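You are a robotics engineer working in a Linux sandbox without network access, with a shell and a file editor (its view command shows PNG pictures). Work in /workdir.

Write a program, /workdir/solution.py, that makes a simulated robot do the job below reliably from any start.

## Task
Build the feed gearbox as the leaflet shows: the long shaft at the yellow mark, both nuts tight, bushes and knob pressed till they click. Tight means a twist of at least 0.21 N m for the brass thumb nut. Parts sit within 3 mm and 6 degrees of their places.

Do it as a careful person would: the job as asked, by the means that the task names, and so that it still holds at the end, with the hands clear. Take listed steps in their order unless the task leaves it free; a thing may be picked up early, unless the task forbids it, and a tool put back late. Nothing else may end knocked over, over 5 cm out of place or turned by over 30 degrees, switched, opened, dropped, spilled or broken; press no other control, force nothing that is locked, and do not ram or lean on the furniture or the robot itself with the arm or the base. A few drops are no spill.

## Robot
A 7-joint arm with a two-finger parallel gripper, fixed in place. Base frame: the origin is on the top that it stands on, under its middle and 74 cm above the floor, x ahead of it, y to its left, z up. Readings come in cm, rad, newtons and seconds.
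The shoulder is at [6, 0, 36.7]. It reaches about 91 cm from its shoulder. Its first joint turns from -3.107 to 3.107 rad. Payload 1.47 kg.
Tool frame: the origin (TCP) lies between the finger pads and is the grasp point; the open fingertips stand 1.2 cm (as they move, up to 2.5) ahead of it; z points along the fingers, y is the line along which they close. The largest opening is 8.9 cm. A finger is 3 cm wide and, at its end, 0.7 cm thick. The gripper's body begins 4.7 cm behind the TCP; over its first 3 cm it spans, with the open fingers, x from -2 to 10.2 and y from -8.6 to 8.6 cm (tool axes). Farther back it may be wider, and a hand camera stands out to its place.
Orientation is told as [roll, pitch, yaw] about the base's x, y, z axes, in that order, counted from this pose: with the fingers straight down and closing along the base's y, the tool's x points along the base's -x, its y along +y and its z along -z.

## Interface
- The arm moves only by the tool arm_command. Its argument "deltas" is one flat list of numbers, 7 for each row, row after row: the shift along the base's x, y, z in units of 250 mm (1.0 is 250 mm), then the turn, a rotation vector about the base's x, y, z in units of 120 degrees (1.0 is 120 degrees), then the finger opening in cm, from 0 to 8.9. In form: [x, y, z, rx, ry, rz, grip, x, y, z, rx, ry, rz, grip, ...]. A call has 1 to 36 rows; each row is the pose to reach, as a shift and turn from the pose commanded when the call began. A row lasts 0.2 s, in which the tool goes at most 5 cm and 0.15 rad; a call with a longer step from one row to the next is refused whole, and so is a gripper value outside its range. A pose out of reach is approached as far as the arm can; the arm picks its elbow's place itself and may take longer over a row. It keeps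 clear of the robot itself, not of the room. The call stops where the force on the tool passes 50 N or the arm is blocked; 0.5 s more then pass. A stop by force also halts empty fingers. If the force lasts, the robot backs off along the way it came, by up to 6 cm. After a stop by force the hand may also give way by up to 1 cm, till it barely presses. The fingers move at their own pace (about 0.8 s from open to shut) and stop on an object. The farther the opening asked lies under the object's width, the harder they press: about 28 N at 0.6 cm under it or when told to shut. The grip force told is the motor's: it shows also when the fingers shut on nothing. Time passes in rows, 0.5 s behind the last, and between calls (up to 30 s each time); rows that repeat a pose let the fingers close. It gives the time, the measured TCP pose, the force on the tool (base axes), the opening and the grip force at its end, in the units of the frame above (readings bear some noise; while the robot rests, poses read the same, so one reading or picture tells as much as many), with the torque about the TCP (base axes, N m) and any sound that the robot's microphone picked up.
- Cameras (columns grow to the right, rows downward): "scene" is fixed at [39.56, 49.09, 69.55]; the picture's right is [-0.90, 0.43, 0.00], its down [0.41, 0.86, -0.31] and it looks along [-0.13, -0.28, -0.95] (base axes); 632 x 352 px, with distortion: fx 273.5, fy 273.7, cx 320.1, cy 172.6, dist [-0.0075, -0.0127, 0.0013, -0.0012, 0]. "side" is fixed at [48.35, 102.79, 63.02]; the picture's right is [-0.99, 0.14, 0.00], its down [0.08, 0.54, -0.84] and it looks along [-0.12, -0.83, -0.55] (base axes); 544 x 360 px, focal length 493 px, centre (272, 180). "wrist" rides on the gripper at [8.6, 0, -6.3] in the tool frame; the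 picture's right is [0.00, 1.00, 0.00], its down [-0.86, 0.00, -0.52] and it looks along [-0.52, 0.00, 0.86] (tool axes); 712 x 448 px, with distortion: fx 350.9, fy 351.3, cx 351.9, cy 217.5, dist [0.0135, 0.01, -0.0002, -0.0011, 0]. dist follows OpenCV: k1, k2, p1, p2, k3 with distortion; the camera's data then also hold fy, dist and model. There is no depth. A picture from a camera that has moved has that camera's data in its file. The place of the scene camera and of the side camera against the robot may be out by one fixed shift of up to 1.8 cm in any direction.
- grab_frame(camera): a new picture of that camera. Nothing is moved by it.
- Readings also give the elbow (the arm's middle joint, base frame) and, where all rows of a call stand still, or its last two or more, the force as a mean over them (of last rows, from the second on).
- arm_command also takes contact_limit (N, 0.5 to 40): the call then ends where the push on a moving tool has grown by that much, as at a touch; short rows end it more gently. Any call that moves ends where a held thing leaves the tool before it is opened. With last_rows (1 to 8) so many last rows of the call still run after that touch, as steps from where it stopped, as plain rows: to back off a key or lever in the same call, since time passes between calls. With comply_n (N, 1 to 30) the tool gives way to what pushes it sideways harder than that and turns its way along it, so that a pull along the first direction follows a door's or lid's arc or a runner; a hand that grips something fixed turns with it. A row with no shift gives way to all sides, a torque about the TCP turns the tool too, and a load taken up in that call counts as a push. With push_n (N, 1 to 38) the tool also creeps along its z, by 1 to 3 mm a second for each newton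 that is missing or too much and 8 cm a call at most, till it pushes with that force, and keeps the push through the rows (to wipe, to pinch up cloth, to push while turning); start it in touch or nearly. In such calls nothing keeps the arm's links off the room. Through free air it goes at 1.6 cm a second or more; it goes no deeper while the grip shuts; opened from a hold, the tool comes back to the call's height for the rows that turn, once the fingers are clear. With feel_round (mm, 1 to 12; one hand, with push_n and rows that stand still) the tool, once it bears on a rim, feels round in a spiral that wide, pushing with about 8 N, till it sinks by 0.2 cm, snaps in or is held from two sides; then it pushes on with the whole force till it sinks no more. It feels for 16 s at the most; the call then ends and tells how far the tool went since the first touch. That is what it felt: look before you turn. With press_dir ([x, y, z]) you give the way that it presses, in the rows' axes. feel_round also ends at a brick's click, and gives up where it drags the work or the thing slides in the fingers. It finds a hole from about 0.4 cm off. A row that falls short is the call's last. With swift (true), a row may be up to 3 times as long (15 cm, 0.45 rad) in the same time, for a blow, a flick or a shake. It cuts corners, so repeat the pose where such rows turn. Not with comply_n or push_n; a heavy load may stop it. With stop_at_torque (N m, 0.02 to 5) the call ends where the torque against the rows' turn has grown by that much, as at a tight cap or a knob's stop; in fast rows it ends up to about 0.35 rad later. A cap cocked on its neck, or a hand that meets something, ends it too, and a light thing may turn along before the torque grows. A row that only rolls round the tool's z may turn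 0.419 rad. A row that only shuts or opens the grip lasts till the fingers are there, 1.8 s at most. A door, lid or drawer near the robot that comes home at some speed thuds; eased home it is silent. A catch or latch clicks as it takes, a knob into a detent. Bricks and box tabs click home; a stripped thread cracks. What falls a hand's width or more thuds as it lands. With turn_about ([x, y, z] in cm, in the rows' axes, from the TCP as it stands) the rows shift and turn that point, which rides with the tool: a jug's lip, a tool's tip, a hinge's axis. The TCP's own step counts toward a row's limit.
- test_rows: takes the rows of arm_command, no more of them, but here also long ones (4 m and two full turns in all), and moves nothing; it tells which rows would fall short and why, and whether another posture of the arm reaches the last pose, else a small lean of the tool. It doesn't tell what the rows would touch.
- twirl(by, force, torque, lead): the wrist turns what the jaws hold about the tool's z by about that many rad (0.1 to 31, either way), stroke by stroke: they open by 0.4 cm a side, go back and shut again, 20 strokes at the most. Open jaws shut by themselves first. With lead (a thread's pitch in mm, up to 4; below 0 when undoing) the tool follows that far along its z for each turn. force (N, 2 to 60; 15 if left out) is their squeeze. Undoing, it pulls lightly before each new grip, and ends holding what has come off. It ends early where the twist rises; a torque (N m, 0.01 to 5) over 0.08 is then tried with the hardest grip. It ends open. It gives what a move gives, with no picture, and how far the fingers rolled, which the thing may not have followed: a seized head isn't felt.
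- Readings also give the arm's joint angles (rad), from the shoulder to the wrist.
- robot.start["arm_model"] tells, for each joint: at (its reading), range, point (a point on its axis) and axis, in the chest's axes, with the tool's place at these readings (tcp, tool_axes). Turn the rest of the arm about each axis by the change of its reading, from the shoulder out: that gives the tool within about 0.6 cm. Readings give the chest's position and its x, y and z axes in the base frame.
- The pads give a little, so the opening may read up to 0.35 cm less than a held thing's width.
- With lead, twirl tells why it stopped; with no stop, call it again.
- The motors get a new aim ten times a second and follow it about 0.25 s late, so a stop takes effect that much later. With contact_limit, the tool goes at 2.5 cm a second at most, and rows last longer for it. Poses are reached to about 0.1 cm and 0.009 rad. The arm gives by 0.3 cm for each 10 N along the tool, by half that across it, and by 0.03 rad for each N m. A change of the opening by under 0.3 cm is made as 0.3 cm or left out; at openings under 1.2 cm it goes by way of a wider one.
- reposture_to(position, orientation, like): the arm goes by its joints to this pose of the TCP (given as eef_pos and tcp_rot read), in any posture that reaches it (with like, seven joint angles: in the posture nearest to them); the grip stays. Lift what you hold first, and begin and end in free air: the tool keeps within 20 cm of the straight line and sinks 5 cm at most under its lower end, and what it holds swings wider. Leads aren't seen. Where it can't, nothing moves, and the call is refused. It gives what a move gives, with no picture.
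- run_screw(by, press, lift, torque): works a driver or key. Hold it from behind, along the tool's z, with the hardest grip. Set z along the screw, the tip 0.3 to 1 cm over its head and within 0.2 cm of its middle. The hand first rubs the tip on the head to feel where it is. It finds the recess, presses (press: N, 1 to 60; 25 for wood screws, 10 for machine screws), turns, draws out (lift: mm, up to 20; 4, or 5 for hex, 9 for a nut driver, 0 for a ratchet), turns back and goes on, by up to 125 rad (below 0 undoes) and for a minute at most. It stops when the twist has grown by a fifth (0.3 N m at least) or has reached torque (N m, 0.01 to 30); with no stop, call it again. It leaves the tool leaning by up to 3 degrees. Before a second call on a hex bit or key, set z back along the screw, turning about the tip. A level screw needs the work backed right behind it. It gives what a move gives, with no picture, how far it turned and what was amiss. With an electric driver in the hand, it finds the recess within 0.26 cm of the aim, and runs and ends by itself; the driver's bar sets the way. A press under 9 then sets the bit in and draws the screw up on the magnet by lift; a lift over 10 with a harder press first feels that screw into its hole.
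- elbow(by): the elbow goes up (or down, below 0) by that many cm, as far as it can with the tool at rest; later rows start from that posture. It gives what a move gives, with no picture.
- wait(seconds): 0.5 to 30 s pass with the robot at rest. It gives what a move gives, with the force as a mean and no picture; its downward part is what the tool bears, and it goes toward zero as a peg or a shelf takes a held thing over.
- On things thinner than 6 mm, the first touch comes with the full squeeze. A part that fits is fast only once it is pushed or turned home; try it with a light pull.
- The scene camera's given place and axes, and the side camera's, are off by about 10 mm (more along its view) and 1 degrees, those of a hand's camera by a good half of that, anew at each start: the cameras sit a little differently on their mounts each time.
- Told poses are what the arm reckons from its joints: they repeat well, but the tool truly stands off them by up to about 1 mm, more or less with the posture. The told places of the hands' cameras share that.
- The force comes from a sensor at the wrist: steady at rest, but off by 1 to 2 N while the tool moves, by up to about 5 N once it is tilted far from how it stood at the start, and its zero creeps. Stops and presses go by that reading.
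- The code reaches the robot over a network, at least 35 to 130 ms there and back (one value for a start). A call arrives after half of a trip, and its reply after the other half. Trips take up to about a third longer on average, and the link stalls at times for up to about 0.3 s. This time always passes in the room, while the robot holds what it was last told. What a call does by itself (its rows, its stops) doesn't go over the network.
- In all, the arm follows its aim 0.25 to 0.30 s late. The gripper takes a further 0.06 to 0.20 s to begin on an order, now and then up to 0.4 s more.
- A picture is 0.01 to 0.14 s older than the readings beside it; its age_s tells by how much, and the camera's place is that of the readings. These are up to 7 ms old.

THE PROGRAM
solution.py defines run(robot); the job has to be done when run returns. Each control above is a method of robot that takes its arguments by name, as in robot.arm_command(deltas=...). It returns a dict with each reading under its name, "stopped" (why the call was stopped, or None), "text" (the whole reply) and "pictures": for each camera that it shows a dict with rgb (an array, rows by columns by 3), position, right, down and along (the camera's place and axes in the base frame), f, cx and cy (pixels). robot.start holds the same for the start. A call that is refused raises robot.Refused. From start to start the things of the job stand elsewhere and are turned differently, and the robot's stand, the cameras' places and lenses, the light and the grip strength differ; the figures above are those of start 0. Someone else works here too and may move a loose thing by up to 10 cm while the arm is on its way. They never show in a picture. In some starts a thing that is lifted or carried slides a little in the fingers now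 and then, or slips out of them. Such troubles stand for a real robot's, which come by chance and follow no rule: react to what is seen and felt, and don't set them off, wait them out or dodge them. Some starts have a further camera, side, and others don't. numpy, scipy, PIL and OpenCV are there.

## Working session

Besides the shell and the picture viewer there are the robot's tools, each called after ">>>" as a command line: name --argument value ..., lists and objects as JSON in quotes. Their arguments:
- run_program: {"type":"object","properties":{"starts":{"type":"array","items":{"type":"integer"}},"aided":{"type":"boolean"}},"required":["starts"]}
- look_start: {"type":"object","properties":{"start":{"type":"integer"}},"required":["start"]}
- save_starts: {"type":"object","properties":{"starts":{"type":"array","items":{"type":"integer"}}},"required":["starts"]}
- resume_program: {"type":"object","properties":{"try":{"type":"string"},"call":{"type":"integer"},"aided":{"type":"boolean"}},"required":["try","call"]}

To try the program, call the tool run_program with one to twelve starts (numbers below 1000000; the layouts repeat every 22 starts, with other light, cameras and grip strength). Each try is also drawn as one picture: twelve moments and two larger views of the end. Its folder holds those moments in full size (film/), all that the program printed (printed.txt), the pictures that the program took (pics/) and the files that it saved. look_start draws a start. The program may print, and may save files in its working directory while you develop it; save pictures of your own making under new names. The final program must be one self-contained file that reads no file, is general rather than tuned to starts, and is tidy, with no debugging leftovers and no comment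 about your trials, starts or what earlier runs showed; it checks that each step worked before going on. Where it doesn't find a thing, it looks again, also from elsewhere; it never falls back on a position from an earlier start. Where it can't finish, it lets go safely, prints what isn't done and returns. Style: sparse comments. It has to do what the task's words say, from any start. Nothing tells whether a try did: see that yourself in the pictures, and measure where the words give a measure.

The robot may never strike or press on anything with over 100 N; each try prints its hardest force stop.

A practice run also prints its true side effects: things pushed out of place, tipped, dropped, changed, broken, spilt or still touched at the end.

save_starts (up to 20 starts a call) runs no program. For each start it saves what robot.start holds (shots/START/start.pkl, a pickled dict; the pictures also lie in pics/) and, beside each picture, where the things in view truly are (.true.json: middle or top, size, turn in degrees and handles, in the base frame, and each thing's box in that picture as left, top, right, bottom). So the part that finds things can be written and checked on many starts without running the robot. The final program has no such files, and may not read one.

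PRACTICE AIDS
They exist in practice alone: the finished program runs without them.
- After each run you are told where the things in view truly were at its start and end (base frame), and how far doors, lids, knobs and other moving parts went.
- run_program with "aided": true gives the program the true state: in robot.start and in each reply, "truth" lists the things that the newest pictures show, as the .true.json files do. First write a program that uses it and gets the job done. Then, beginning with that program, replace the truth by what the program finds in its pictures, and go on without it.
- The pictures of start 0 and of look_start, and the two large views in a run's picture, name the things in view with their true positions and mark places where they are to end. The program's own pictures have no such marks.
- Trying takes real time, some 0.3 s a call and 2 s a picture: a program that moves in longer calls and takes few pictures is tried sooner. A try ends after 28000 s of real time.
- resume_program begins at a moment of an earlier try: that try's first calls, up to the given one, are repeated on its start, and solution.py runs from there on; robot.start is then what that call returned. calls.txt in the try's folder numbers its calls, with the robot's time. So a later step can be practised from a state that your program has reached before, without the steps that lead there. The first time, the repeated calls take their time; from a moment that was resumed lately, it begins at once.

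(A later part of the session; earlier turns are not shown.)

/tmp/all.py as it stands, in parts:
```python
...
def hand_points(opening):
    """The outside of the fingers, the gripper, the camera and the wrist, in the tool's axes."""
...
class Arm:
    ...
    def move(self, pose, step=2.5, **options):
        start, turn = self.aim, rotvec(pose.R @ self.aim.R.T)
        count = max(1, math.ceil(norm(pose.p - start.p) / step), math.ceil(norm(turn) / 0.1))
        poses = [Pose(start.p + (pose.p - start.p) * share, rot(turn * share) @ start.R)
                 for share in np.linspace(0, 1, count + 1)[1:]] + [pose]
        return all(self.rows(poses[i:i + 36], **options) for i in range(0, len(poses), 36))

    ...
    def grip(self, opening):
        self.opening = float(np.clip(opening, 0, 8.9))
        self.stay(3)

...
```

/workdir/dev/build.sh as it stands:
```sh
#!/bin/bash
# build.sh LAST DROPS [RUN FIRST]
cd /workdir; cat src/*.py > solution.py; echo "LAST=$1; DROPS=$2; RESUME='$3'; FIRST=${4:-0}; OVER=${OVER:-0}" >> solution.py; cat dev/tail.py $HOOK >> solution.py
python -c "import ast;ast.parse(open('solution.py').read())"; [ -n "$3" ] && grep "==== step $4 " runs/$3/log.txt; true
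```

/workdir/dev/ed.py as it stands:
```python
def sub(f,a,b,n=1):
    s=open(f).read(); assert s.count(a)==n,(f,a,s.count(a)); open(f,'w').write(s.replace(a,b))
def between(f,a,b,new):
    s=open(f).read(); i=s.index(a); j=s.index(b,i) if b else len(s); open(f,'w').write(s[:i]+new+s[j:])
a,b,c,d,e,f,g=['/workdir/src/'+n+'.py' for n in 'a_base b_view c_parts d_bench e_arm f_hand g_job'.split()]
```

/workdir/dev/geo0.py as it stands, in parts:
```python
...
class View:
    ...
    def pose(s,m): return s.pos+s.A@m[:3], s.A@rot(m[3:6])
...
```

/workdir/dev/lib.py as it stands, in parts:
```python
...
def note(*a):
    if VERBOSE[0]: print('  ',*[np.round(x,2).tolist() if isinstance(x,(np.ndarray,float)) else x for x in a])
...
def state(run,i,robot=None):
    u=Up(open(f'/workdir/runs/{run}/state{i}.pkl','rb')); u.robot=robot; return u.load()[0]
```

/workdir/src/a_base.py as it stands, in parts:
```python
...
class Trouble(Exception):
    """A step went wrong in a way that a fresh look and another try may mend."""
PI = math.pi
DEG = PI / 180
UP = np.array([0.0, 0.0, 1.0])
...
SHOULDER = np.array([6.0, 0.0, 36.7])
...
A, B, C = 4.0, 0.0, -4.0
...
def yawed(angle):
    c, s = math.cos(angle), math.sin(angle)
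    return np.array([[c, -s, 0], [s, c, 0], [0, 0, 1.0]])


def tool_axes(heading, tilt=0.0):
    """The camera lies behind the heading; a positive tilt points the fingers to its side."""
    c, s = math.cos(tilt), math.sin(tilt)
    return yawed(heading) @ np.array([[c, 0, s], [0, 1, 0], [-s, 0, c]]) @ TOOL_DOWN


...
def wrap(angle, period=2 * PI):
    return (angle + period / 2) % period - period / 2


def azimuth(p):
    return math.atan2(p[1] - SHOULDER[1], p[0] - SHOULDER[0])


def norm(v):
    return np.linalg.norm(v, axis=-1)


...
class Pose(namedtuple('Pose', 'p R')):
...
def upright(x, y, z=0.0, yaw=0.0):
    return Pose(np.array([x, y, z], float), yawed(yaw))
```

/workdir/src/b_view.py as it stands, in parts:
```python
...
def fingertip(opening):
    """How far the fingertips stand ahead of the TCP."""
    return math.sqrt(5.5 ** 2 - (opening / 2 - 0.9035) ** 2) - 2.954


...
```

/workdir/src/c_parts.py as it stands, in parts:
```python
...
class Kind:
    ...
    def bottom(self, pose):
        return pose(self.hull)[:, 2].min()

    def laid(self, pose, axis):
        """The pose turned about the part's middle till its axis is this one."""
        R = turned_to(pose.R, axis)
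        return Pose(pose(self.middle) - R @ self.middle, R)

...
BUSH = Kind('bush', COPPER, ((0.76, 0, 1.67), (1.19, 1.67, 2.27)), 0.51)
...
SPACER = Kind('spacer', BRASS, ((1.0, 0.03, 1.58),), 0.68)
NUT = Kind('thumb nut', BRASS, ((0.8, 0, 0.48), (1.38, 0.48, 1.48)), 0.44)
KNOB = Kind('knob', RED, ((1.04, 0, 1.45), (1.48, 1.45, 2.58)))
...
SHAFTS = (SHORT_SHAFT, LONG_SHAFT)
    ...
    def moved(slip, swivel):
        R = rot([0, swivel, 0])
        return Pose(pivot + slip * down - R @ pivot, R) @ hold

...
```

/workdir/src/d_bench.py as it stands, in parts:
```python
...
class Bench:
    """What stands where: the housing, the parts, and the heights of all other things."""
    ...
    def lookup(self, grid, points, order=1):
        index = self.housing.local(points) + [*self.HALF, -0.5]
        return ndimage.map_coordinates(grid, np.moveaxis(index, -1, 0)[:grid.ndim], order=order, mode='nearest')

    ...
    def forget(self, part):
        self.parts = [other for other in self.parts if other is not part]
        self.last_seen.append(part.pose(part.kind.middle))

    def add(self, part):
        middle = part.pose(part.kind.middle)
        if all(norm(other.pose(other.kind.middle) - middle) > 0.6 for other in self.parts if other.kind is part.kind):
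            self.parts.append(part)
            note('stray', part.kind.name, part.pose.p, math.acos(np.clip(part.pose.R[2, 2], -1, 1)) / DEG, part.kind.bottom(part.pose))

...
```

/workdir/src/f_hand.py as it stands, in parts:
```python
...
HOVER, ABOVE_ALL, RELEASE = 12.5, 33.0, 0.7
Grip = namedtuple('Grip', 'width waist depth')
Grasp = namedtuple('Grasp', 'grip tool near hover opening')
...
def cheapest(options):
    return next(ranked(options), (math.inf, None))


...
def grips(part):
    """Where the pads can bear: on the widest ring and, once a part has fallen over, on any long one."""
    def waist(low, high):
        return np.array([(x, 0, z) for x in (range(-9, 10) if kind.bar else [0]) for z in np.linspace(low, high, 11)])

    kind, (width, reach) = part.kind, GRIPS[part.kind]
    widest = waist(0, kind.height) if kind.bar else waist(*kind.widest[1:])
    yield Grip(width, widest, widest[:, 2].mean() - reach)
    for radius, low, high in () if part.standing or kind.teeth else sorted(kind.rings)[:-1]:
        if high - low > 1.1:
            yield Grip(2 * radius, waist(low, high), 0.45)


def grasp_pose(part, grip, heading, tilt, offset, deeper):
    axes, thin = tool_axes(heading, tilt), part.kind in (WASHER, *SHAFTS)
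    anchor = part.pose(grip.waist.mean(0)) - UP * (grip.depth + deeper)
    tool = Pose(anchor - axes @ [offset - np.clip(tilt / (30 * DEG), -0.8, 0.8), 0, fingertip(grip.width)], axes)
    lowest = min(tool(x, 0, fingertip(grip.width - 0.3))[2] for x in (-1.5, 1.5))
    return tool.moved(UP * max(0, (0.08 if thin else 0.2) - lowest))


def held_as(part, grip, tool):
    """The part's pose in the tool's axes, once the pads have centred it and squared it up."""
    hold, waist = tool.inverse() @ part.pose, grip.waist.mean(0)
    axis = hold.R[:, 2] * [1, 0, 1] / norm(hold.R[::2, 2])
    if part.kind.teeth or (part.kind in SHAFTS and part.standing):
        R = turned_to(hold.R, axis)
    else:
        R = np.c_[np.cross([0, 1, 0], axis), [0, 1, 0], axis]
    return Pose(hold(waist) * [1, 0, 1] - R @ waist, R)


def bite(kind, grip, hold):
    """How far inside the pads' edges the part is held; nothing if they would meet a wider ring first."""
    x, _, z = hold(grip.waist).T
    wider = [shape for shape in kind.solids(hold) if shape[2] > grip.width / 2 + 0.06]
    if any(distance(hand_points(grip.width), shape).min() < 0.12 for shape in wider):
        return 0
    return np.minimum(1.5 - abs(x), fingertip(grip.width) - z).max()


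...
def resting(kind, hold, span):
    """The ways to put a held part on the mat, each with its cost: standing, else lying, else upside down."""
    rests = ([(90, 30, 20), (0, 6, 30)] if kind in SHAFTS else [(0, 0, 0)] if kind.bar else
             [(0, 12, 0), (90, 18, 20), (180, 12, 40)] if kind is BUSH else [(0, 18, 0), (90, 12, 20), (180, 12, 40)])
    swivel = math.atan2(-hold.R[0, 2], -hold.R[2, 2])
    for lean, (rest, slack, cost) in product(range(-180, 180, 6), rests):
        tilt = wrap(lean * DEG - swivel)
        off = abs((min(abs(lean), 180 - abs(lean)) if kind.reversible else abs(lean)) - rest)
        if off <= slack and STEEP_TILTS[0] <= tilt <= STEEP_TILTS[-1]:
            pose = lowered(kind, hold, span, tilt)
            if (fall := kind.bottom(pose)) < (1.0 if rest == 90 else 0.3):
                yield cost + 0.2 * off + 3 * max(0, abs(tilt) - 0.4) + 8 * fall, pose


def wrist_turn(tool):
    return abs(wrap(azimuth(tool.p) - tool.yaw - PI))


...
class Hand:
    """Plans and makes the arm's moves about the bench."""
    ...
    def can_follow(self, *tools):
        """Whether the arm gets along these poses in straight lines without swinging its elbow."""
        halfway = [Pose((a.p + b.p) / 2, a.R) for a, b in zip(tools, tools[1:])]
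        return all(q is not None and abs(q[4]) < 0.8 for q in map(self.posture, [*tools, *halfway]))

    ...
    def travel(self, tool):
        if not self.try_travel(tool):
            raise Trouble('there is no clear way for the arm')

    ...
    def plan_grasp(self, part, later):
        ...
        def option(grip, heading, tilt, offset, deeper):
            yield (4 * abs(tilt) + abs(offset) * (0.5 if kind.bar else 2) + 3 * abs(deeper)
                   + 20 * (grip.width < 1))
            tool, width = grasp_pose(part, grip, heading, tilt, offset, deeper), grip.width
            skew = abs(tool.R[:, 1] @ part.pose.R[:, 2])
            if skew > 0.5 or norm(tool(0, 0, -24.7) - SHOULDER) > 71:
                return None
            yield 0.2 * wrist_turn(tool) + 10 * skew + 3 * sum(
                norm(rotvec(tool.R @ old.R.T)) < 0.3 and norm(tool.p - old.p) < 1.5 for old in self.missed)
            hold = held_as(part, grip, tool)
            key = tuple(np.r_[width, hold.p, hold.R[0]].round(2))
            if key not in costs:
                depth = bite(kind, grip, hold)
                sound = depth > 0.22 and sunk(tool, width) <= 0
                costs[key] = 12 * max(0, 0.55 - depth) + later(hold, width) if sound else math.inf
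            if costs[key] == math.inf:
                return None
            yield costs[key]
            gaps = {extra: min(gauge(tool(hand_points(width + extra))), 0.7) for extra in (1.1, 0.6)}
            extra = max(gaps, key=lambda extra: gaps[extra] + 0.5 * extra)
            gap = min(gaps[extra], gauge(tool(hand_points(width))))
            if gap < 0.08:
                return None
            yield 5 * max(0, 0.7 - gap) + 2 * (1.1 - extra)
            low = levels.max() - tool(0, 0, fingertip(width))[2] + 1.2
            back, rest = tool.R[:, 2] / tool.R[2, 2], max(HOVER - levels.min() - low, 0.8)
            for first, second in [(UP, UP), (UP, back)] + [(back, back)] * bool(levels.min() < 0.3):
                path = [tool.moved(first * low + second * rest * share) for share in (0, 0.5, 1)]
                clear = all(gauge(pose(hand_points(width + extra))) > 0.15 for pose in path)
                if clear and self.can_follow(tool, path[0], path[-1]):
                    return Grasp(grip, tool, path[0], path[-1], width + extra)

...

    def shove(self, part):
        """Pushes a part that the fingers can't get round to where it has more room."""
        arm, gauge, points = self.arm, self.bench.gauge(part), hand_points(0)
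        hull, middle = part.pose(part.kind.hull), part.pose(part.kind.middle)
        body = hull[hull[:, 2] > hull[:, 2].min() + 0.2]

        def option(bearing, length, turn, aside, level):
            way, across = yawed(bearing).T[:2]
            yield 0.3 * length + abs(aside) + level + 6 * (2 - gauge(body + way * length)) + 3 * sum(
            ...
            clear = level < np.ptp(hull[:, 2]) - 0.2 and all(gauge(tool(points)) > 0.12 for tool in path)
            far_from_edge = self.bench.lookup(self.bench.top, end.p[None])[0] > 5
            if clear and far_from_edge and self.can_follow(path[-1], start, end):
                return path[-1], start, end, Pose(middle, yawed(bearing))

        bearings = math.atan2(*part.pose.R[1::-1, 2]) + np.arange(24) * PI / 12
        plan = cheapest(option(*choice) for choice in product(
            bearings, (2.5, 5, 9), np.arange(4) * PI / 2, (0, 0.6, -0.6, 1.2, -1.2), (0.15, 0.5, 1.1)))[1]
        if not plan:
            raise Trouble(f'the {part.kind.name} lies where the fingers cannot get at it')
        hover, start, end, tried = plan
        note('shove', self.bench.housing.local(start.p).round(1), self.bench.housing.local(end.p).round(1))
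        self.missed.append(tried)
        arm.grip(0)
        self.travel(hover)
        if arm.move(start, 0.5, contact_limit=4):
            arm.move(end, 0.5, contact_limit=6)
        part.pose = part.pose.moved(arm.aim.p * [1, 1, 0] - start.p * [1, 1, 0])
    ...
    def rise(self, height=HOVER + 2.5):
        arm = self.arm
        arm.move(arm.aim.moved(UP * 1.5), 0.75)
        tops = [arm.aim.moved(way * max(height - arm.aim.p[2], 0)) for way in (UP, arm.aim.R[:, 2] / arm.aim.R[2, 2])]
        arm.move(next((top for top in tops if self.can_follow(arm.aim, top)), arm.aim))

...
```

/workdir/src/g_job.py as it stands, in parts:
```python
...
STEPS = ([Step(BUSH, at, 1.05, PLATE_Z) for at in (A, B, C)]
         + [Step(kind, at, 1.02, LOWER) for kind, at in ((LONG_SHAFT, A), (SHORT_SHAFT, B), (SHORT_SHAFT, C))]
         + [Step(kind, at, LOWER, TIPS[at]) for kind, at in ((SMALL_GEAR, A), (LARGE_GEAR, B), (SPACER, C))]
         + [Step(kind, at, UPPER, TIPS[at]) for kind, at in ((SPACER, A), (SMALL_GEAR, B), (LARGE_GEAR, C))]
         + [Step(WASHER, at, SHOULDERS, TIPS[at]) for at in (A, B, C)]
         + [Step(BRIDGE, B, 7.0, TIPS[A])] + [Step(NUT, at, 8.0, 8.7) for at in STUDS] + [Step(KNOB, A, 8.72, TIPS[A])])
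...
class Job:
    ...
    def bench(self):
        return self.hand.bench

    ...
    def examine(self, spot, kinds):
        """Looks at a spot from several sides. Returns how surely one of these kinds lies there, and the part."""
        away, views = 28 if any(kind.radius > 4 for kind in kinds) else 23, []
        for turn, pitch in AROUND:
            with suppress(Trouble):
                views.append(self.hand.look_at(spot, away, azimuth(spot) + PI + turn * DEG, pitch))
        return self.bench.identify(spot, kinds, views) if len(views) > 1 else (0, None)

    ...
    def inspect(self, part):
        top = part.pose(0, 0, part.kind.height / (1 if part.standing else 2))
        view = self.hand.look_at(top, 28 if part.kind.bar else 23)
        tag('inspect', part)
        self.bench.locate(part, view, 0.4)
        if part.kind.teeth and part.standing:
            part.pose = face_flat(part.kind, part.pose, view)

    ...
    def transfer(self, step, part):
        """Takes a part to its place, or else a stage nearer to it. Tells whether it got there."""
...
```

```bash
cd /workdir; cat dev/tail.py; cat dev/hook2.py; cat > /tmp/e1.py <<'EOF'
exec(open('/workdir/dev/ed.py').read())
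sub(f,"Grip = namedtuple('Grip', 'width waist depth')","Grip = namedtuple('Grip', 'width waist depth endwise', defaults=[False])")
sub(f,'''on the widest ring and, once a part has fallen over, on any long one."""''','''on the widest ring and, once a part has fallen over, on any long one or its ends."""''')
sub(f,'''            yield Grip(2 * radius, waist(low, high), 0.45)
''','''            yield Grip(2 * radius, waist(low, high), 0.45)
    if part.pose.lean > 1 and kind.radius < 3:
        yield Grip(kind.height, kind.middle[None], 0.6, True)
''')
sub(f,'''    axis = hold.R[:, 2] * [1, 0, 1] / norm(hold.R[::2, 2])
    if part.kind.teeth or (part.kind in SHAFTS and part.standing):
''','''    axis = hold.R[:, 2] * ([0, 1, 0] if grip.endwise else [1, 0, 1])
    axis /= norm(axis)
    if grip.endwise or part.kind.teeth or (part.kind in SHAFTS and part.standing):
''')
sub(f,"if shape[2] > grip.width / 2 + 0.06]","if shape[2] > grip.width / 2 + 0.06 and not grip.endwise]")
sub(f,'''        tilt = wrap(lean * DEG - swivel)
        off =''','''        tilt, lean = wrap(lean * DEG - swivel), 90 if abs(hold.R[1, 2]) > 0.9 else lean
        off =''')
sub(f,'''                   + 20 * (grip.width < 1))
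            tool, width = grasp_pose(part, grip, heading, tilt, offset, deeper), grip.width
            skew = abs(tool.R[:, 1] @ part.pose.R[:, 2])
''','''                   + 20 * (grip.width < 1) + 10 * grip.endwise)
            tool, width = grasp_pose(part, grip, heading + PI / 2 * grip.endwise, tilt, offset, deeper), grip.width
            skew = abs(math.acos(min(1, abs(tool.R[:, 1] @ part.pose.R[:, 2]))) - PI / 2 * (not grip.endwise))
''')
sub(f,"if skew > 0.5 or norm(tool(0, 0, -24.7) - SHOULDER) > 71:","if skew > 0.52 or not within_reach(tool):")
sub(f,'''            gaps = {extra: min(gauge(tool(hand_points(width + extra))), 0.7) for extra in (1.1, 0.6)}
''','''            extras = (1.6, 1.1) if grip.endwise else (1.1, 0.6)
            gaps = {extra: min(gauge(tool(hand_points(width + extra))), 0.7) for extra in extras}
''')
sub(f,"yield 5 * max(0, 0.7 - gap) + 2 * (1.1 - extra)","yield 5 * max(0, 0.7 - gap) + 2 * (extras[0] - extra)")
sub(f,'''def wrist_turn(tool):''','''def within_reach(tool):
    return norm(tool(0, 0, -24.7) - SHOULDER) < 71


def wrist_turn(tool):''')
between(f,'''    def shove(self, part):''','''        if not plan:
            raise Trouble(f'the {part.kind.name} lies where''','''    def plan_shove(self, part):
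        """The best push with closed fingers: the hand's poses over, at and after it, and the push as a pose."""
        gauge, points = self.bench.gauge(part), hand_points(0)
        hull, middle = part.pose(part.kind.hull), part.pose(part.kind.middle)
        low, high = np.percentile(hull[:, 2], [0, 100])
        body = hull[hull[:, 2] > low + 0.2]

        @lru_cache(None)
        def outcome(bearing, length):
            way = yawed(bearing)[:, 0]
            end = middle + way * length
            blocked = min(gauge(body + way * far) for far in np.arange(0.5, length)) < min(gauge(body), 0) - 0.1
            if blocked or self.bench.lookup(self.bench.top, end[None])[0] < 5:
                return math.inf
            repeats = sum(norm(old.p - middle) < 3 and old.R[:, 0] @ way > 0.8 for old in self.missed)
            return 0.3 * length + 6 * (2 - gauge(body + way * length)) + 3 * repeats + 0.5 * max(
                0, norm((end - SHOULDER)[:2]) - 66)

        def option(bearing, length, turn, tilt, aside, level):
            if level > high - low - 0.2 or outcome(bearing, length) == math.inf:
                return None
            yield outcome(bearing, length) + abs(aside) + level + 8 * tilt
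            way, across = yawed(bearing).T[:2]
            axes = tool_axes(bearing + turn, tilt)
            start = Pose(middle * [1, 1, 0] + across * aside - axes[:, 2] * fingertip(0), axes)
            start = start.moved(UP * (low + level - start(points)[:, 2].min()))
            tips = start(points)[start(points)[:, 2] < high + 0.2]
            start = start.moved(way * ((hull @ way).min() - (tips @ way).max() - 0.5))
            end = start.moved(way * (length + 0.5))
            path = [start.moved(way * far) for far in np.arange(0, length + 1)]
            path += [start.moved(UP * z) for z in (2, 5, 9)]
            clear = within_reach(start) and within_reach(end) and all(gauge(tool(points)) > 0.12 for tool in path)
            if clear and self.can_follow(path[-1], start, end):
                return path[-1], start, end, Pose(middle, yawed(bearing))

        bearings = math.atan2(*part.pose.R[1::-1, 2]) + np.arange(24) * PI / 12
        return cheapest(option(*choice) for choice in product(
            bearings, (2.5, 5, 9), np.arange(4) * PI / 2, (0, 0.4, 0.6), (0, 0.6, -0.6, 1.2, -1.2), (0.15, 0.5, 1.1)))[1]

    def shove(self, part):
        """Pushes a part that the fingers can't get round to where it has more room."""
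        arm, plan = self.arm, self.plan_shove(part)
''')
EOF
python3 /tmp/e1.py
cat > dev/f1.py <<'EOF'
exec(open('/workdir/dev/lib.py').read())
Hand.trail=[]; Job.bore_error=np.zeros(3); Hand.aside=0
J=state('026_start72',2); hand,arm,bench=J.hand,J.arm,J.bench; hand.trail=[]
part=[p for p in bench.parts if p.kind is BUSH and not p.fitted][0]; print(part.pose.p)
def lay(kind,x,y,az):
    dip={BUSH:14.4,NUT:0,KNOB:16,SPACER:0}.get(kind,0)*DEG
    ax=np.array([math.cos(az)*math.cos(dip),math.sin(az)*math.cos(dip),math.sin(dip)])
    p=kind.laid(upright(x,y),ax); return p.moved(-UP*kind.bottom(p))
part.stray=True
for az in range(0,360,30):
    part.pose=lay(BUSH,70.6,46.2,azimuth([70.6,46.2])+az*DEG); hand.missed=[]
    t=time.time(); c,g=J.plan(STEPS[2],part); t1=time.time()-t
    s=''
    if g:
        h=held_as(part,g.grip,g.tool); s=f'end={g.grip.endwise} w={g.grip.width:.2f} tilt={math.asin(g.tool.R[2,0])/DEG:.0f} bite={bite(BUSH,g.grip,h):.2f} open={g.opening:.2f} rest={min(c for c,_ in resting(BUSH,h,g.grip.width)):.1f}'
    t=time.time(); sh=hand.plan_shove(part) if az%90==0 else None
    print(az,round(c,1),s,round(t1,1),'| shove',sh and (sh[1].p.round(1),sh[2].p.round(1),round(math.asin(sh[1].R[2,0])/DEG)),round(time.time()-t,1),flush=True)
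EOF
timeout 400 python3 dev/f1.py
```

```text
import pickle, traceback, time
LOG = open('log.txt', 'w'); META = []; COUNT = [0]
KINDS = {k.name: k for k in list(GRIPS) + [RACK, STRIP]}
def fmt(x):
    if isinstance(x, np.ndarray): return str(np.round(x.astype(float), 3 if abs(x).max() < 2 else 2).tolist())
    if isinstance(x, (float, np.floating)): return f'{x:.2f}'
    return str(x)
def note(*a): LOG.write('   ' + ' '.join(map(fmt, a)) + '\n'); LOG.flush()
def tag(name, part, view=None):
    META[-1].update(tag=name, kind=part.kind.name, pose=(part.pose.p, part.pose.R))
class Proxy:
    def __init__(s, r): s.r = r; s.start = r.start; s.Refused = r.Refused; s.last = ''
    def __getattr__(s, n):
        def call(**k):
            try: o = getattr(s.r, n)(**k)
            except s.r.Refused as e: LOG.write(f'REFUSED {n} {e} {[np.round(x, 2).tolist() for x in k.values()] if n[0] == "r" else 0}\n'); raise
            COUNT[0] += 1
            if n == 'grab_frame':
                a = JOB.arm
                META.append(dict(pic={x: y for x, y in o['pictures']['wrist'].items() if x != 'rgb'}, png=cv2.imencode('.png', o['pictures']['wrist']['rgb'])[1], tool=(a.tool.p, a.tool.R), w=a.width, mount=a.mount, tag='', call=COUNT[0], truth=o.get('truth')))
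                LOG.write(f'#{COUNT[0]} look {len(META) - 1}\n')
            else:
                extra = [l.replace('the force on the tool changed by as much as was asked', 'TOUCH').split('; the commanded')[0] for l in o['text'].split('\n') if not l.startswith(('clock', 'eef_pos', 'tcp_rot', 'force', 'mean force', 'wrist_torque', 'gripper_width', 'grip_force', 'joint angles', 'elbow', 'chest', 'joints allow', 'hardest press', 'stops so far'))]
                opts = {x: y for x, y in k.items() if x not in ('deltas', 'position', 'orientation', 'like')}
                LOG.write(f"#{COUNT[0]} {n[:4]} {opts or ''} t{o['clock']:.0f} p{o['eef_pos']} yaw{o['tcp_rot'][2] / DEG:.1f} F{o['force']} Tz{o['wrist_torque'][2]} w{o['gripper_width']} q{' '.join(f'{x:.1f}' for x in o['joint angles']) if n == 'reposture_to' or abs(o['joint angles'][2]) > 0.15 else ''} {' | '.join(extra)}\n")
            LOG.flush(); s.last = n
            return o
        return call
class Pk(pickle.Pickler):
    def persistent_id(s, o):
        if isinstance(o, Kind): return ('k', o.name)
        if isinstance(o, Proxy): return ('r', '')
        if isinstance(o, type) and o.__name__ in ('Pose', 'Step', 'Part', 'Job', 'Arm', 'Hand', 'Bench', 'Kinematics', 'Grasp', 'View'): return ('c', o.__name__)
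class Up(pickle.Unpickler):
    def persistent_load(s, i): return KINDS[i[1]] if i[0] == 'k' else s.robot if i[0] == 'r' else globals()[i[1]]
def snapshot(i):
    kept = [(v, v.__dict__.pop('classes')) for v in JOB.first_views if 'classes' in v.__dict__]
    st = JOB.arm.state; JOB.arm.state = {k: v for k, v in st.items() if k != 'pictures'}
    Pk(open(f'state{i}.pkl', 'wb')).dump((JOB, COUNT[0])); JOB.arm.state = st
    for v, x in kept: v.classes = x
    LOG.write(f'==== step {i} {STEPS[i].kind.name if i < len(STEPS) else "end"} after call {COUNT[0]} wall {time.strftime("%H:%M:%S")}\n')
final_run = run
def run(robot):
    global JOB
    robot = Proxy(robot); t0 = time.process_time()
    try:
        if RESUME:
            u = Up(open(f'/workdir/runs/{RESUME}/state{FIRST}.pkl', 'rb')); u.robot = robot; JOB, COUNT[0] = u.load()
        else:
            JOB = Job(robot); JOB.set_up()
        rng = np.random.default_rng(int(abs(JOB.arm.mount[0]) * 1e6))
        chosen = set(rng.choice(19, DROPS, replace=False, p=WEIGHTS / WEIGHTS.sum())) if DROPS else ()
        for i in range(FIRST, LAST):
            snapshot(i); FUMBLE[:] = [rng] if i in chosen else []; JOB.do(STEPS[i])
        snapshot(LAST); print('done')
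    except Exception:
        LOG.write(traceback.format_exc()); print(traceback.format_exc()[-300:])
    try: JOB.withdraw()
    except Exception: LOG.write(traceback.format_exc())
    pickle.dump(META, open('meta.pkl', 'wb'))
    import resource; print('cpu', round(time.process_time() - t0), 'MB', resource.getrusage(0).ru_maxrss // 1024)

WEIGHTS = np.array([2, 2, 2, 4, 2, 2, 1, 1, 1, 1, 1, 1, 2, 2, 2, 3, 2, 2, 4.0]); FUMBLE = []; plain_pick = Hand.pick
def fumbling_pick(hand, part, grasp):
    plain_pick(hand, part, grasp)
    if FUMBLE:
        rng, arm, kind = FUMBLE.pop(), hand.arm, part.kind
        held = arm.aim @ hand.hold; tilt = rng.uniform(0, 5 if kind.bar else 15) * DEG
        R = rot(yawed(rng.uniform(0, 7))[:, 0] * tilt); mid = held(kind.middle); z = rng.uniform(part.pose.p[2] + 3.5, 10)
        goal = Pose(np.r_[mid[:2], z + kind.height / 2] - R @ held.R @ kind.middle, R @ held.R) @ hand.hold.inverse()
        if hand.can_follow(arm.aim, goal) and hand.bench.gauge(part)(goal(hand_points(hand.span + 1))) > 0.5: arm.move(goal)
        note('PRACTICE DROP', kind.name, mid, z, tilt / DEG)
        arm.grip(hand.span + 0.7); arm.grip(hand.span - 0.8); hand.check_held()
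Hand.pick = fumbling_pick
plain_look = Hand.has_swivelled
def fumbling_look(hand):
    if OVER and FUMBLE:
        rng, arm = FUMBLE.pop(), hand.arm
        shift = np.r_[rng.normal(0, 1.5, 2) * (rng.random() < 0.75), 0]; goal = arm.aim.moved(shift)
        if hand.can_follow(arm.aim, goal): arm.move(goal)
        note('PRACTICE DROP over the housing', hand.held.kind.name, shift)
        arm.grip(hand.span + 0.7); arm.grip(hand.span - 0.8); hand.check_held()
    return plain_look(hand)
Hand.has_swivelled = fumbling_look
if OVER: Hand.pick = plain_pick; WEIGHTS = np.ones(19)
Hand.aside, Hand.sightings = 0.0, 0
Job.bore_error = np.zeros(3)
Hand.trail = []
plain_do = Job.do
def do(job, step):
    Job.do = plain_do
    M = pickle.load(open('/workdir/runs/023_start57/meta.pkl', 'rb')); arm, hand, bench = job.arm, job.hand, job.bench
    arm.state = arm.robot.start; arm.aim = arm.tool; arm.opening = 2.57
    part = Part(SMALL_GEAR, Pose(*M[83]['pose']), stray=True); del M
    bench.parts = [p for p in bench.parts if p.fitted or p.kind is not SMALL_GEAR] + [part]
    hand.held, hand.span = part, 3.37
    hand.hold = held_as(part, next(grips(part)), Pose(np.array([32.08, 22.64, 3.81]), arm.tool.R))
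    try: job.park(step)
    except Trouble as t: note('TROUBLE', t)
    plain_do(job, step)
Job.do = do
[71.78956364 44.21905149  0.        ]
0 29.3 end=False w=2.40 tilt=24 bite=0.39 open=3.50 rest=20.0 1.6 | shove (array([71.7, 43. ,  3.4]), array([70. , 45.4,  3.4]), 23) 0.5
30 30.2 end=False w=2.40 tilt=32 bite=0.56 open=3.50 rest=20.0 1.3 | shove None 0.0
60 45.4 end=True w=2.27 tilt=32 bite=0.36 open=3.87 rest=20.0 2.6 | shove None 0.0
90 39.5 end=True w=2.27 tilt=24 bite=0.48 open=3.87 rest=20.0 1.7 | shove (array([67.7, 48.6,  3. ]), array([69.4, 46.2,  3. ]), 23) 0.5
120 46.6 end=True w=2.27 tilt=32 bite=0.35 open=3.87 rest=20.0 2.1 | shove None 0.0
150 10.9 end=False w=2.40 tilt=-24 bite=0.53 open=3.50 rest=1.5 1.4 | shove None 0.0
180 15.4 end=False w=2.40 tilt=32 bite=0.40 open=3.50 rest=2.8 2.4 | shove (array([71.7, 43. ,  3.4]), array([70. , 45.4,  3.4]), 23) 0.5
210 15.4 end=False w=2.40 tilt=-24 bite=0.38 open=3.50 rest=2.7 2.5 | shove None 0.0
240 45.4 end=True w=2.27 tilt=32 bite=0.36 open=3.87 rest=20.0 2.4 | shove None 0.0
270 39.5 end=True w=2.27 tilt=24 bite=0.48 open=3.87 rest=20.0 1.3 | shove (array([71.8, 42.8,  3.4]), array([70.1, 45.3,  3.4]), 23) 0.7
300 46.6 end=True w=2.27 tilt=32 bite=0.35 open=3.87 rest=20.0 2.4 | shove None 0.0
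330 29.0 end=False w=2.40 tilt=32 bite=0.65 open=3.50 rest=20.0 1.2 | shove None 0.0
```

```bash
cd /workdir; cat > dev/hook3.py <<'EOF'
plain_do, plain_plan = Job.do, Job.plan
def do(job, step):
    Job.do = plain_do
    arm, hand, bench = job.arm, job.hand, job.bench
    part = max((p for p in bench.parts if p.kind is BUSH), key=lambda p: norm(p.pose.p - SHOULDER)); part.stray = True
    az = azimuth(part.pose.p); axes = tool_axes(az + PI, 0.5); gauge = bench.gauge(part)
    mid = Pose(part.pose.p + 1.85 * UP - axes[:, 2] * fingertip(0), axes); side = yawed(az)[:, 1]
    s = max((1, -1), key=lambda s: gauge(mid.moved(-s * 3.2 * side)(hand_points(0))) + 0.01 * s)
    start = mid.moved(-s * 3.2 * side); arm.grip(0); hand.travel(start.moved(8 * UP)); arm.move(start, 1, contact_limit=5)
    arm.move(mid.moved(-s * 0.6 * side), 1.5); hand.rise()
    note('KNOCKED', part.pose.p)
    if bench.housing.p[1] < 26:
        left = [2]
        def plan(job, step, part):
            if left[0] and not part.standing: left[0] -= 1; return math.inf, None
            return plain_plan(job, step, part)
        Job.plan = plan
    plain_do(job, step)
Job.do = do
EOF
cat > dev/f2.py <<'EOF'
exec(open('/workdir/dev/lib.py').read())
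Hand.trail=[]; Job.bore_error=np.zeros(3); Hand.aside=0
rng=np.random.default_rng(int(sys.argv[1]))
def lay(kind,x,y,az):
    dip={BUSH:14.4,NUT:0,KNOB:16,SPACER:0}.get(kind,0)*DEG
    ax=np.array([math.cos(az)*math.cos(dip),math.sin(az)*math.cos(dip),math.sin(dip)])
    p=kind.laid(upright(x,y),ax); return p.moved(-UP*kind.bottom(p))
for run in sys.argv[2:]:
    J=state(run,0); hand,arm,bench=J.hand,J.arm,J.bench; hand.trail=[]; C=Counter()
    parts=sorted((p for p in bench.parts if p.kind in (BUSH,SPACER,NUT,KNOB,*SHAFTS)),key=lambda p:-abs(norm((p.pose.p-SHOULDER)[:2])-45))[:5]
    for part in parts:
        was=part.pose,part.home; step=next(s for s in STEPS if s.kind is part.kind); n=0
        for _ in range(60):
            pose=lay(part.kind,*(was[0].p[:2]+rng.normal(0,3.5,2)),rng.uniform(0,7))
            if bench.gauge(part)(pose(part.kind.hull))<0.05: continue
            part.pose,part.home,part.stray=pose,None,True; hand.missed=[]; t=time.time()
            g=J.plan(step,part)[1]
            k=('end' if g.grip.endwise else 'grasp') if g else 'shove' if hand.plan_shove(part) else 'DEAD'
            C[k]+=1
            if k in('DEAD','shove'): print('  ',k,part.kind.name,pose.p.round(1),round(norm((pose.p-SHOULDER)[:2])),round(wrap(math.atan2(*pose.R[1::-1,2])-azimuth(pose.p))/DEG),round(bench.gauge(part)(pose(part.kind.hull)),1),round(time.time()-t),flush=True)
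            n+=1
            if n==4: break
        part.pose,part.home=was; part.stray=False
    print(run,dict(C),flush=True)
EOF
ls -d runs/*/state0.pkl | tail -22 | tr '\n' ' '
HOOK=dev/hook3.py dev/build.sh 1 0
```

```text
runs/021_start29/state0.pkl runs/021_start36/state0.pkl runs/022_start23/state0.pkl runs/022_start25/state0.pkl runs/022_start26/state0.pkl runs/022_start28/state0.pkl runs/022_start40/state0.pkl runs/022_start41/state0.pkl runs/023_start52/state0.pkl runs/023_start54/state0.pkl runs/023_start55/state0.pkl runs/023_start56/state0.pkl runs/023_start57/state0.pkl runs/023_start59/state0.pkl runs/026_start70/state0.pkl runs/026_start72/state0.pkl runs/026_start73/state0.pkl runs/026_start74/state0.pkl runs/026_start76/state0.pkl runs/026_start77/state0.pkl runs/032_start100/state0.pkl runs/032_start103/state0.pkl 
```

```bash
cd /workdir; OMP_NUM_THREADS=1 nohup python3 dev/f2.py 1 022_start23 022_start25 022_start26 022_start28 021_start29 022_start40 022_start41 023_start52 023_start54 023_start55 > /tmp/f2a.txt 2>&1 &
```

```text
(no output)
```

>>> run_program --starts '[6,1]'

```text
start 6: the program ran to its end; ended at 323 s after 170 calls; force stops 0; side effects: none; picture: runs/034_start6/film.png
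truly, at the start (base frame, cm): long gear shaft middle [62.1, 40.2, 5.1], turned -135.0 degrees; shaft washer middle [32.5, 10.5, 2.1], turned -135.0 degrees; short gear shaft middle [65.5, 43.6, 4.1], turned -135.0 degrees; shaft washer middle [28.6, 6.6, 2.1], turned -135.0 degrees; short gear shaft middle [58.7, 36.8, 4.1], turned -135.0 degrees; shaft washer middle [24.7, 2.7, 2.1], turned -135.0 degrees; small gear middle [22.3, 18.7, 0.8], turned -110.0 degrees; large gear middle [16.9, 11.4, 0.8], turned -157.0 degrees; small gear middle [59.4, 43.7, 0.8], turned -45.0 degrees; large gear middle [38.5, 17.0, 0.8], turned 69.0 degrees; gear spacer middle [47.8, 58.3, 0.8], turned -89.0 degrees; gear spacer middle [27.4, -6.1, 0.8], turned -104.0 degrees; gear bridge middle [28.0, 34.3, 0.5], turned 3.0 degrees; flanged bush middle [71.7, 44.2, 1.2], turned -109.0 degrees; flanged bush middle [47.3, 51.2, 1.2], turned -39.0 degrees; flanged bush middle [52.4, 34.0, 1.2], turned -56.0 degrees
truly, at the end (base frame, cm): long gear shaft middle [62.1, 40.2, 5.1], turned -135.0 degrees; shaft washer middle [32.5, 10.5, 2.1], turned -135.0 degrees; short gear shaft middle [65.5, 43.6, 4.1], turned -135.0 degrees; shaft washer middle [28.6, 6.6, 2.1], turned -135.0 degrees; short gear shaft middle [58.7, 36.8, 4.1], turned -135.0 degrees; shaft washer middle [24.7, 2.7, 2.1], turned -135.0 degrees; small gear middle [22.3, 18.7, 0.8], turned -110.0 degrees; large gear middle [16.9, 11.4, 0.8], turned -157.0 degrees; small gear middle [59.4, 43.7, 0.8], turned -45.0 degrees; large gear middle [38.5, 17.0, 0.8], turned 69.0 degrees; gear spacer middle [47.8, 58.3, 0.8], turned -89.0 degrees; gear spacer middle [27.4, -6.1, 0.8], turned -104.0 degrees; gear bridge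 middle [28.0, 34.3, 0.5], turned 3.0 degrees; flanged bush middle [42.7, 32.1, 2.2], turned -119.0 degrees; flanged bush middle [47.3, 51.2, 1.2], turned -39.0 degrees; flanged bush middle [52.4, 34.0, 1.2], turned -56.0 degrees
Trying the bush again, as the bush could not be lifted.
done
cpu 85 MB 377

start 1: the program ran to its end; ended at 164 s after 89 calls; force stops 0; side effects: none; picture: runs/034_start1/film.png
truly, at the start (base frame, cm): long gear shaft middle [62.2, 33.2, 5.1], turned -135.0 degrees; shaft washer middle [32.5, 3.5, 2.1], turned -135.0 degrees; short gear shaft middle [65.6, 36.6, 4.0], turned -135.0 degrees; shaft washer middle [28.6, -0.3, 2.1], turned -135.0 degrees; short gear shaft middle [58.8, 29.9, 4.0], turned -135.0 degrees; shaft washer middle [24.7, -4.2, 2.1], turned -135.0 degrees; small gear middle [22.5, 27.8, 0.8], turned -138.0 degrees; large gear middle [18.6, 8.4, 0.8], turned -123.0 degrees; small gear middle [50.8, 41.0, 0.8], turned -38.0 degrees; large gear middle [28.7, 11.7, 0.8], turned -159.0 degrees; gear spacer middle [58.6, 50.0, 0.8], turned -163.0 degrees; gear spacer middle [15.0, -4.2, 0.8], turned 134.0 degrees; gear bridge middle [33.7, 34.4, 0.5], turned 78.0 degrees; flanged bush middle [78.3, 37.4, 1.2], turned 117.0 degrees; flanged bush middle [68.4, 33.2, 1.2], turned -159.0 degrees; flanged bush middle [54.1, 26.2, 1.2], turned 51.0 degrees
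truly, at the end (base frame, cm): long gear shaft middle [62.2, 33.2, 5.1], turned -135.0 degrees; shaft washer middle [32.5, 3.5, 2.1], turned -135.0 degrees; short gear shaft middle [65.6, 36.6, 4.0], turned -135.0 degrees; shaft washer middle [28.6, -0.3, 2.1], turned -135.0 degrees; short gear shaft middle [58.8, 29.9, 4.0], turned -135.0 degrees; shaft washer middle [24.7, -4.2, 2.1], turned -135.0 degrees; small gear middle [22.5, 27.8, 0.8], turned -138.0 degrees; large gear middle [18.6, 8.4, 0.8], turned -123.0 degrees; small gear middle [50.8, 41.0, 0.8], turned -38.0 degrees; large gear middle [28.7, 11.7, 0.8], turned -159.0 degrees; gear spacer middle [58.6, 50.0, 0.8], turned -163.0 degrees; gear spacer middle [15.0, -4.2, 0.8], turned 134.0 degrees; gear bridge middle [33.7, 34.4, 0.5], turned 78.0 degrees; flanged bush middle [78.8, 36.3, 1.2], turned 119.0 degrees; flanged bush middle [68.4, 33.2, 1.2], turned -159.0 degrees; flanged bush middle [42.8, 25.1, 2.2], turned 61.0 degrees
done
cpu 52 MB 343
```

```bash
cd /workdir; cat /tmp/f2a.txt; sed -n '/KNOCKED/,$p' runs/034_start6/log.txt | grep -v look | cut -c1-170 | grep -vE '^#[0-9]+ (repo|arm_) +t' | head -60; echo; sed -n '/KNOCKED/,$p' runs/034_start1/log.txt | grep -vE '^#' | head
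```

```text
   shove bush [78.9 39.4  0.7] 83 29 2.0 3
   shove bush [80.2 38.2  0.7] 83 -171 2.0 3
   DEAD spacer [12.9 -5.5  1. ] 9 160 0.3 33
   DEAD spacer [11.9 -4.5  1. ] 7 -22 0.3 31
   DEAD spacer [13.4 -0.2  1. ] 7 35 1.1 37
022_start23 {'shove': 2, 'grasp': 14, 'DEAD': 3, 'end': 1}
   shove bush [64.  55.1  0.7] 80 59 0.3 3
   shove bush [73.  49.7  0.7] 83 114 2.0 4
   shove bush [67.6 51.8  0.7] 80 143 0.6 4
   DEAD spacer [66.  59.7  1. ] 85 -113 2.0 9
   DEAD knob [10.6  8.9  1. ] 10 -32 1.7 55
   DEAD knob [10.4 13.6  1. ] 14 -19 2.0 52
022_start25 {'shove': 3, 'end': 3, 'DEAD': 3, 'grasp': 11}
   shove bush [ 87.9 -13.    0.7] 83 63 2.0 6
   shove long shaft [ 76.9 -11.2   0.6] 72 -160 0.5 29
022_start26 {'grasp': 16, 'end': 2, 'shove': 2}
   shove bush [75.2 48.3  0.7] 84 -111 2.0 4
   shove bush [75.2 43.6  0.7] 82 72 2.0 4
   shove bush [71.5 42.5  0.7] 78 30 2.0 4
   DEAD short shaft [70.9 47.3  0.6] 80 -112 0.2 3
   shove short shaft [74.1 39.9  0.6] 79 53 1.7 2
   shove long shaft [65.8 52.5  0.6] 80 -109 0.4 2
   shove long shaft [65.4 47.   0.6] 76 152 0.2 26
022_start28 {'shove': 6, 'grasp': 13, 'DEAD': 1}
   shove short shaft [69.3 35.1  0.6] 72 -171 0.7 22
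   shove long shaft [60.6 37.   0.6] 66 4 0.6 15
021_start29 {'grasp': 17, 'shove': 2, 'end': 1}
   DEAD knob [ 9.5 11.4  1. ] 12 64 1.7 37
   KNOCKED [71.68, 44.27, 0.0]
   locate bush [-0.475, 0.475, 0.0] 0.00 0.30
   grasp bush [70.94, 44.59, 4.24] -150.00 24.00 3.50 0.61 2.40
#54 arm_ {'contact_limit': 6} t108 p[70.92, 44.59, 5.8] yaw-149.8 F[-0.2, -0.1, 0.3] Tz0.02 w3.49 q 
   locate bush [0.01, 0.01, 0.0] 0.00 0.23
#58 arm_ {'contact_limit': 4} t112 p[70.94, 44.54, 4.25] yaw-149.8 F[-0.2, -0.1, 0.3] Tz0.01 w3.49 q 
#60 arm_ {'contact_limit': 14} t115 p[70.99, 44.57, 5.84] yaw-149.8 F[0.0, -0.1, -0.2] Tz0.0 w2.35 q 
#63 arm_ {'contact_limit': 8} t124 p[37.54, 42.51, 5.3] yaw-126.6 F[-0.3, -0.3, -0.1] Tz0.01 w2.35 q 
#64 arm_ {'contact_limit': 3} t127 p[37.55, 42.54, 4.28] yaw-126.6 F[-0.2, -0.1, 0.3] Tz0.0 w2.35 q stopped in row 8: TOUCH
   sink 0.00 0.02 [8.02, 10.99]
   parked bush 0.00 24.18
   identify [8.0, 11.0, 1.14] [('bush', 1.36)]
   stray bush [37.8, 42.93, 0.0] 0.00 -0.00
   locate bush [0.005, 0.05, 0.0] 0.00 0.80
   grasp bush [37.8, 42.98, 4.14] -130.00 0.00 3.50 0.67 2.40
#86 arm_ {'contact_limit': 6} t170 p[37.8, 43.0, 5.98] yaw-129.9 F[0.0, -0.3, 0.2] Tz0.01 w3.49 q 
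   locate bush [0.025, -0.04, 0.0] 0.00 0.64
#90 arm_ {'contact_limit': 4} t174 p[37.81, 42.91, 4.17] yaw-129.9 F[0.0, -0.2, 0.1] Tz0.0 w3.49 q 
#92 arm_ {'contact_limit': 14} t177 p[37.78, 42.91, 5.99] yaw-129.9 F[0.2, -0.1, 0.3] Tz0.01 w1.6 q stopped in row 5: the held thing left the tool
   TROUBLE the bush could not be lifted
   there large gear 0.56
   there bridge 0.80
   there spacer 0.78
   there large gear 0.49
   there spacer 0.74
   there thumb nut 0.81
   there thumb nut 0.82
   there bush 0.78
   there bush 0.80
   there knob 0.67
   there small gear 0.47
   there small gear 0.40
   spots [[8.0, 11.0, 1.1], [8.2, 11.0, 1.1], [8.2, 11.2, 1.1], [8.5, 11.5, 0.6]] ['bush']
   identify [8.0, 11.0, 1.14] [('bush', 1.34)]
   stray bush [37.75, 43.07, 0.0] 0.00 -0.00
   locate bush [0.005, 0.02, 0.0] 0.00 0.79
   grasp bush [37.76, 43.09, 4.14] -110.00 0.00 3.50 0.67 2.40
#138 arm_ {'contact_limit': 6} t270 p[37.76, 43.09, 5.99] yaw-110.0 F[0.3, -0.1, -0.3] Tz0.0 w3.49 q 
   locate bush [0.015, -0.015, 0.0] 0.00 0.64
#142 arm_ {'contact_limit': 4} t274 p[37.74, 43.04, 4.06] yaw-110.0 F[0.3, 0.0, -0.1] Tz0.0 w3.49 q 
#144 arm_ {'contact_limit': 14} t277 p[37.75, 43.03, 6.02] yaw-110.0 F[0.3, 0.0, -0.5] Tz0.0 w2.39 q 
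   hold 0.00 0.00 0.00 0.53
   aside -0.06
#149 arm_ {'contact_limit': 8} t286 p[42.66, 32.1, 7.56] yaw-134.9 F[0.5, -0.2, -0.3] Tz0.0 w2.39 q 
#150 arm_ {'contact_limit': 6} t287 p[42.64, 32.1, 7.09] yaw-134.9 F[0.4, -0.2, -0.4] Tz0.0 w2.39 q 
#151 arm_ {'contact_limit': 3} t293 p[42.7, 32.08, 6.22] yaw-134.9 F[2.5, 1.3, -0.5] Tz0.0 w2.39 q 
   sink 2.20 1.99 [3.99, -0.04]
#152 arm_ {'contact_limit': 3} t295 p[42.7, 32.12, 5.35] yaw-134.9 F[0.9, 0.4, 0.5] Tz0.0 w2.39 q stopped in row 6: TOUCH
   sink 1.05 1.12 [4.0, -0.01]
#158 arm_ {'contact_limit': 8} t306 p[42.64, 32.15, 6.98] yaw-134.9 F[0.3, -0.1, -0.1] Tz0.01 w0.0 q 
#159 arm_ {'contact_limit': 3} t308 p[42.67, 32.17, 5.85] yaw-134.9 F[0.4, 0.2, 0.4] Tz0.0 w0.0 q stopped in row 10: TOUCH
   touch 0.06
#160 arm_ {'push_n': 15} t310 p[42.7, 32.22, 5.82] yaw-134.9 F[-4.8, -4.2, 14.1] Tz-0.02 w0.0 q 
#161 arm_ {'push_n': 25} t312 p[42.68, 32.23, 5.81] yaw-134.9 F[-9.0, -7.8, 25.0] Tz-0.01 w0.0 q 
#162 arm_ {'push_n': 32} t313 p[42.7, 32.24, 5.72] yaw-134.8 F[-10.0, -9.5, 31.4] Tz0.0 w0.0 q heard: snap
   pressed -0.07 True
==== step 1 bush after call 164 wall 05:01:05

   KNOCKED [78.19, 37.46, 0.0]
   locate bush [0.475, -0.405, 0.0] 0.00 0.28
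   locate bush [-0.005, -0.005, 0.0] 0.00 0.83
   grasp bush [54.02, 26.25, 4.14] -160.00 0.00 3.50 0.67 2.40
   locate bush [0.035, -0.01, 0.0] 0.00 0.65
   hold 0.00 0.00 0.00 0.57
   aside -0.03
   sink 2.20 1.88 [4.05, -0.02]
   sink 1.05 1.13 [4.08, -0.03]
   touch 0.07
```

```bash
cd /workdir; pkill -f dev/f2.py; cat /tmp/f2a.txt | tail -n +28; cat > dev/hook3.py <<'EOF'
plain_do, plain_plan = Job.do, Job.plan
def do(job, step):
    global resting, grips
    Job.do = plain_do
    arm, hand, bench = job.arm, job.hand, job.bench
    kind = BUSH if bench.housing.p[1] > 26 else SPACER
    st = next(s for s in STEPS if s.kind is kind)
    part = min((p for p in bench.parts if p.kind is kind), key=lambda p: abs(norm(p.pose.p - SHOULDER) - 70))
    r0, g0, t0, o0 = resting, grips, Job.targets, Bench.open_spots
    resting = lambda *a: [(c, p) for c, p in r0(*a) if p.lean > 1]
    Job.targets = lambda *a: []
    job.transfer(st, part)
    part = next(p for p in bench.parts if p.stray); note('LAID', part.pose.p, part.pose.lean)
    grips = lambda p: [g for g in g0(p) if g.endwise]
    Bench.open_spots = lambda b, p: [np.array([68.5, 49.5, 0]) if kind is BUSH else np.array([72.0, 45, 0])]
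    job.transfer(st, part)
    resting, grips, Job.targets, Bench.open_spots = r0, g0, t0, o0
    part = next(p for p in bench.parts if p.stray); note('FAR', part.pose.p, part.pose.lean)
    if kind is SPACER:
        job.inspect(part)
        hand.shove(part); bench.forget(part); note('SHOVED')
        score, part = job.examine(part.pose(kind.middle), [kind]); bench.add(part)
        for _ in range(2):
            part = next(p for p in bench.parts if p.stray)
            if not part.standing: job.transfer(st, part)
        return
    plain_do(job, step)
Job.do = do
EOF
HOOK=dev/hook3.py dev/build.sh 1 0
```

```text
   DEAD knob [ 9.5 11.4  1. ] 12 64 1.7 37
```

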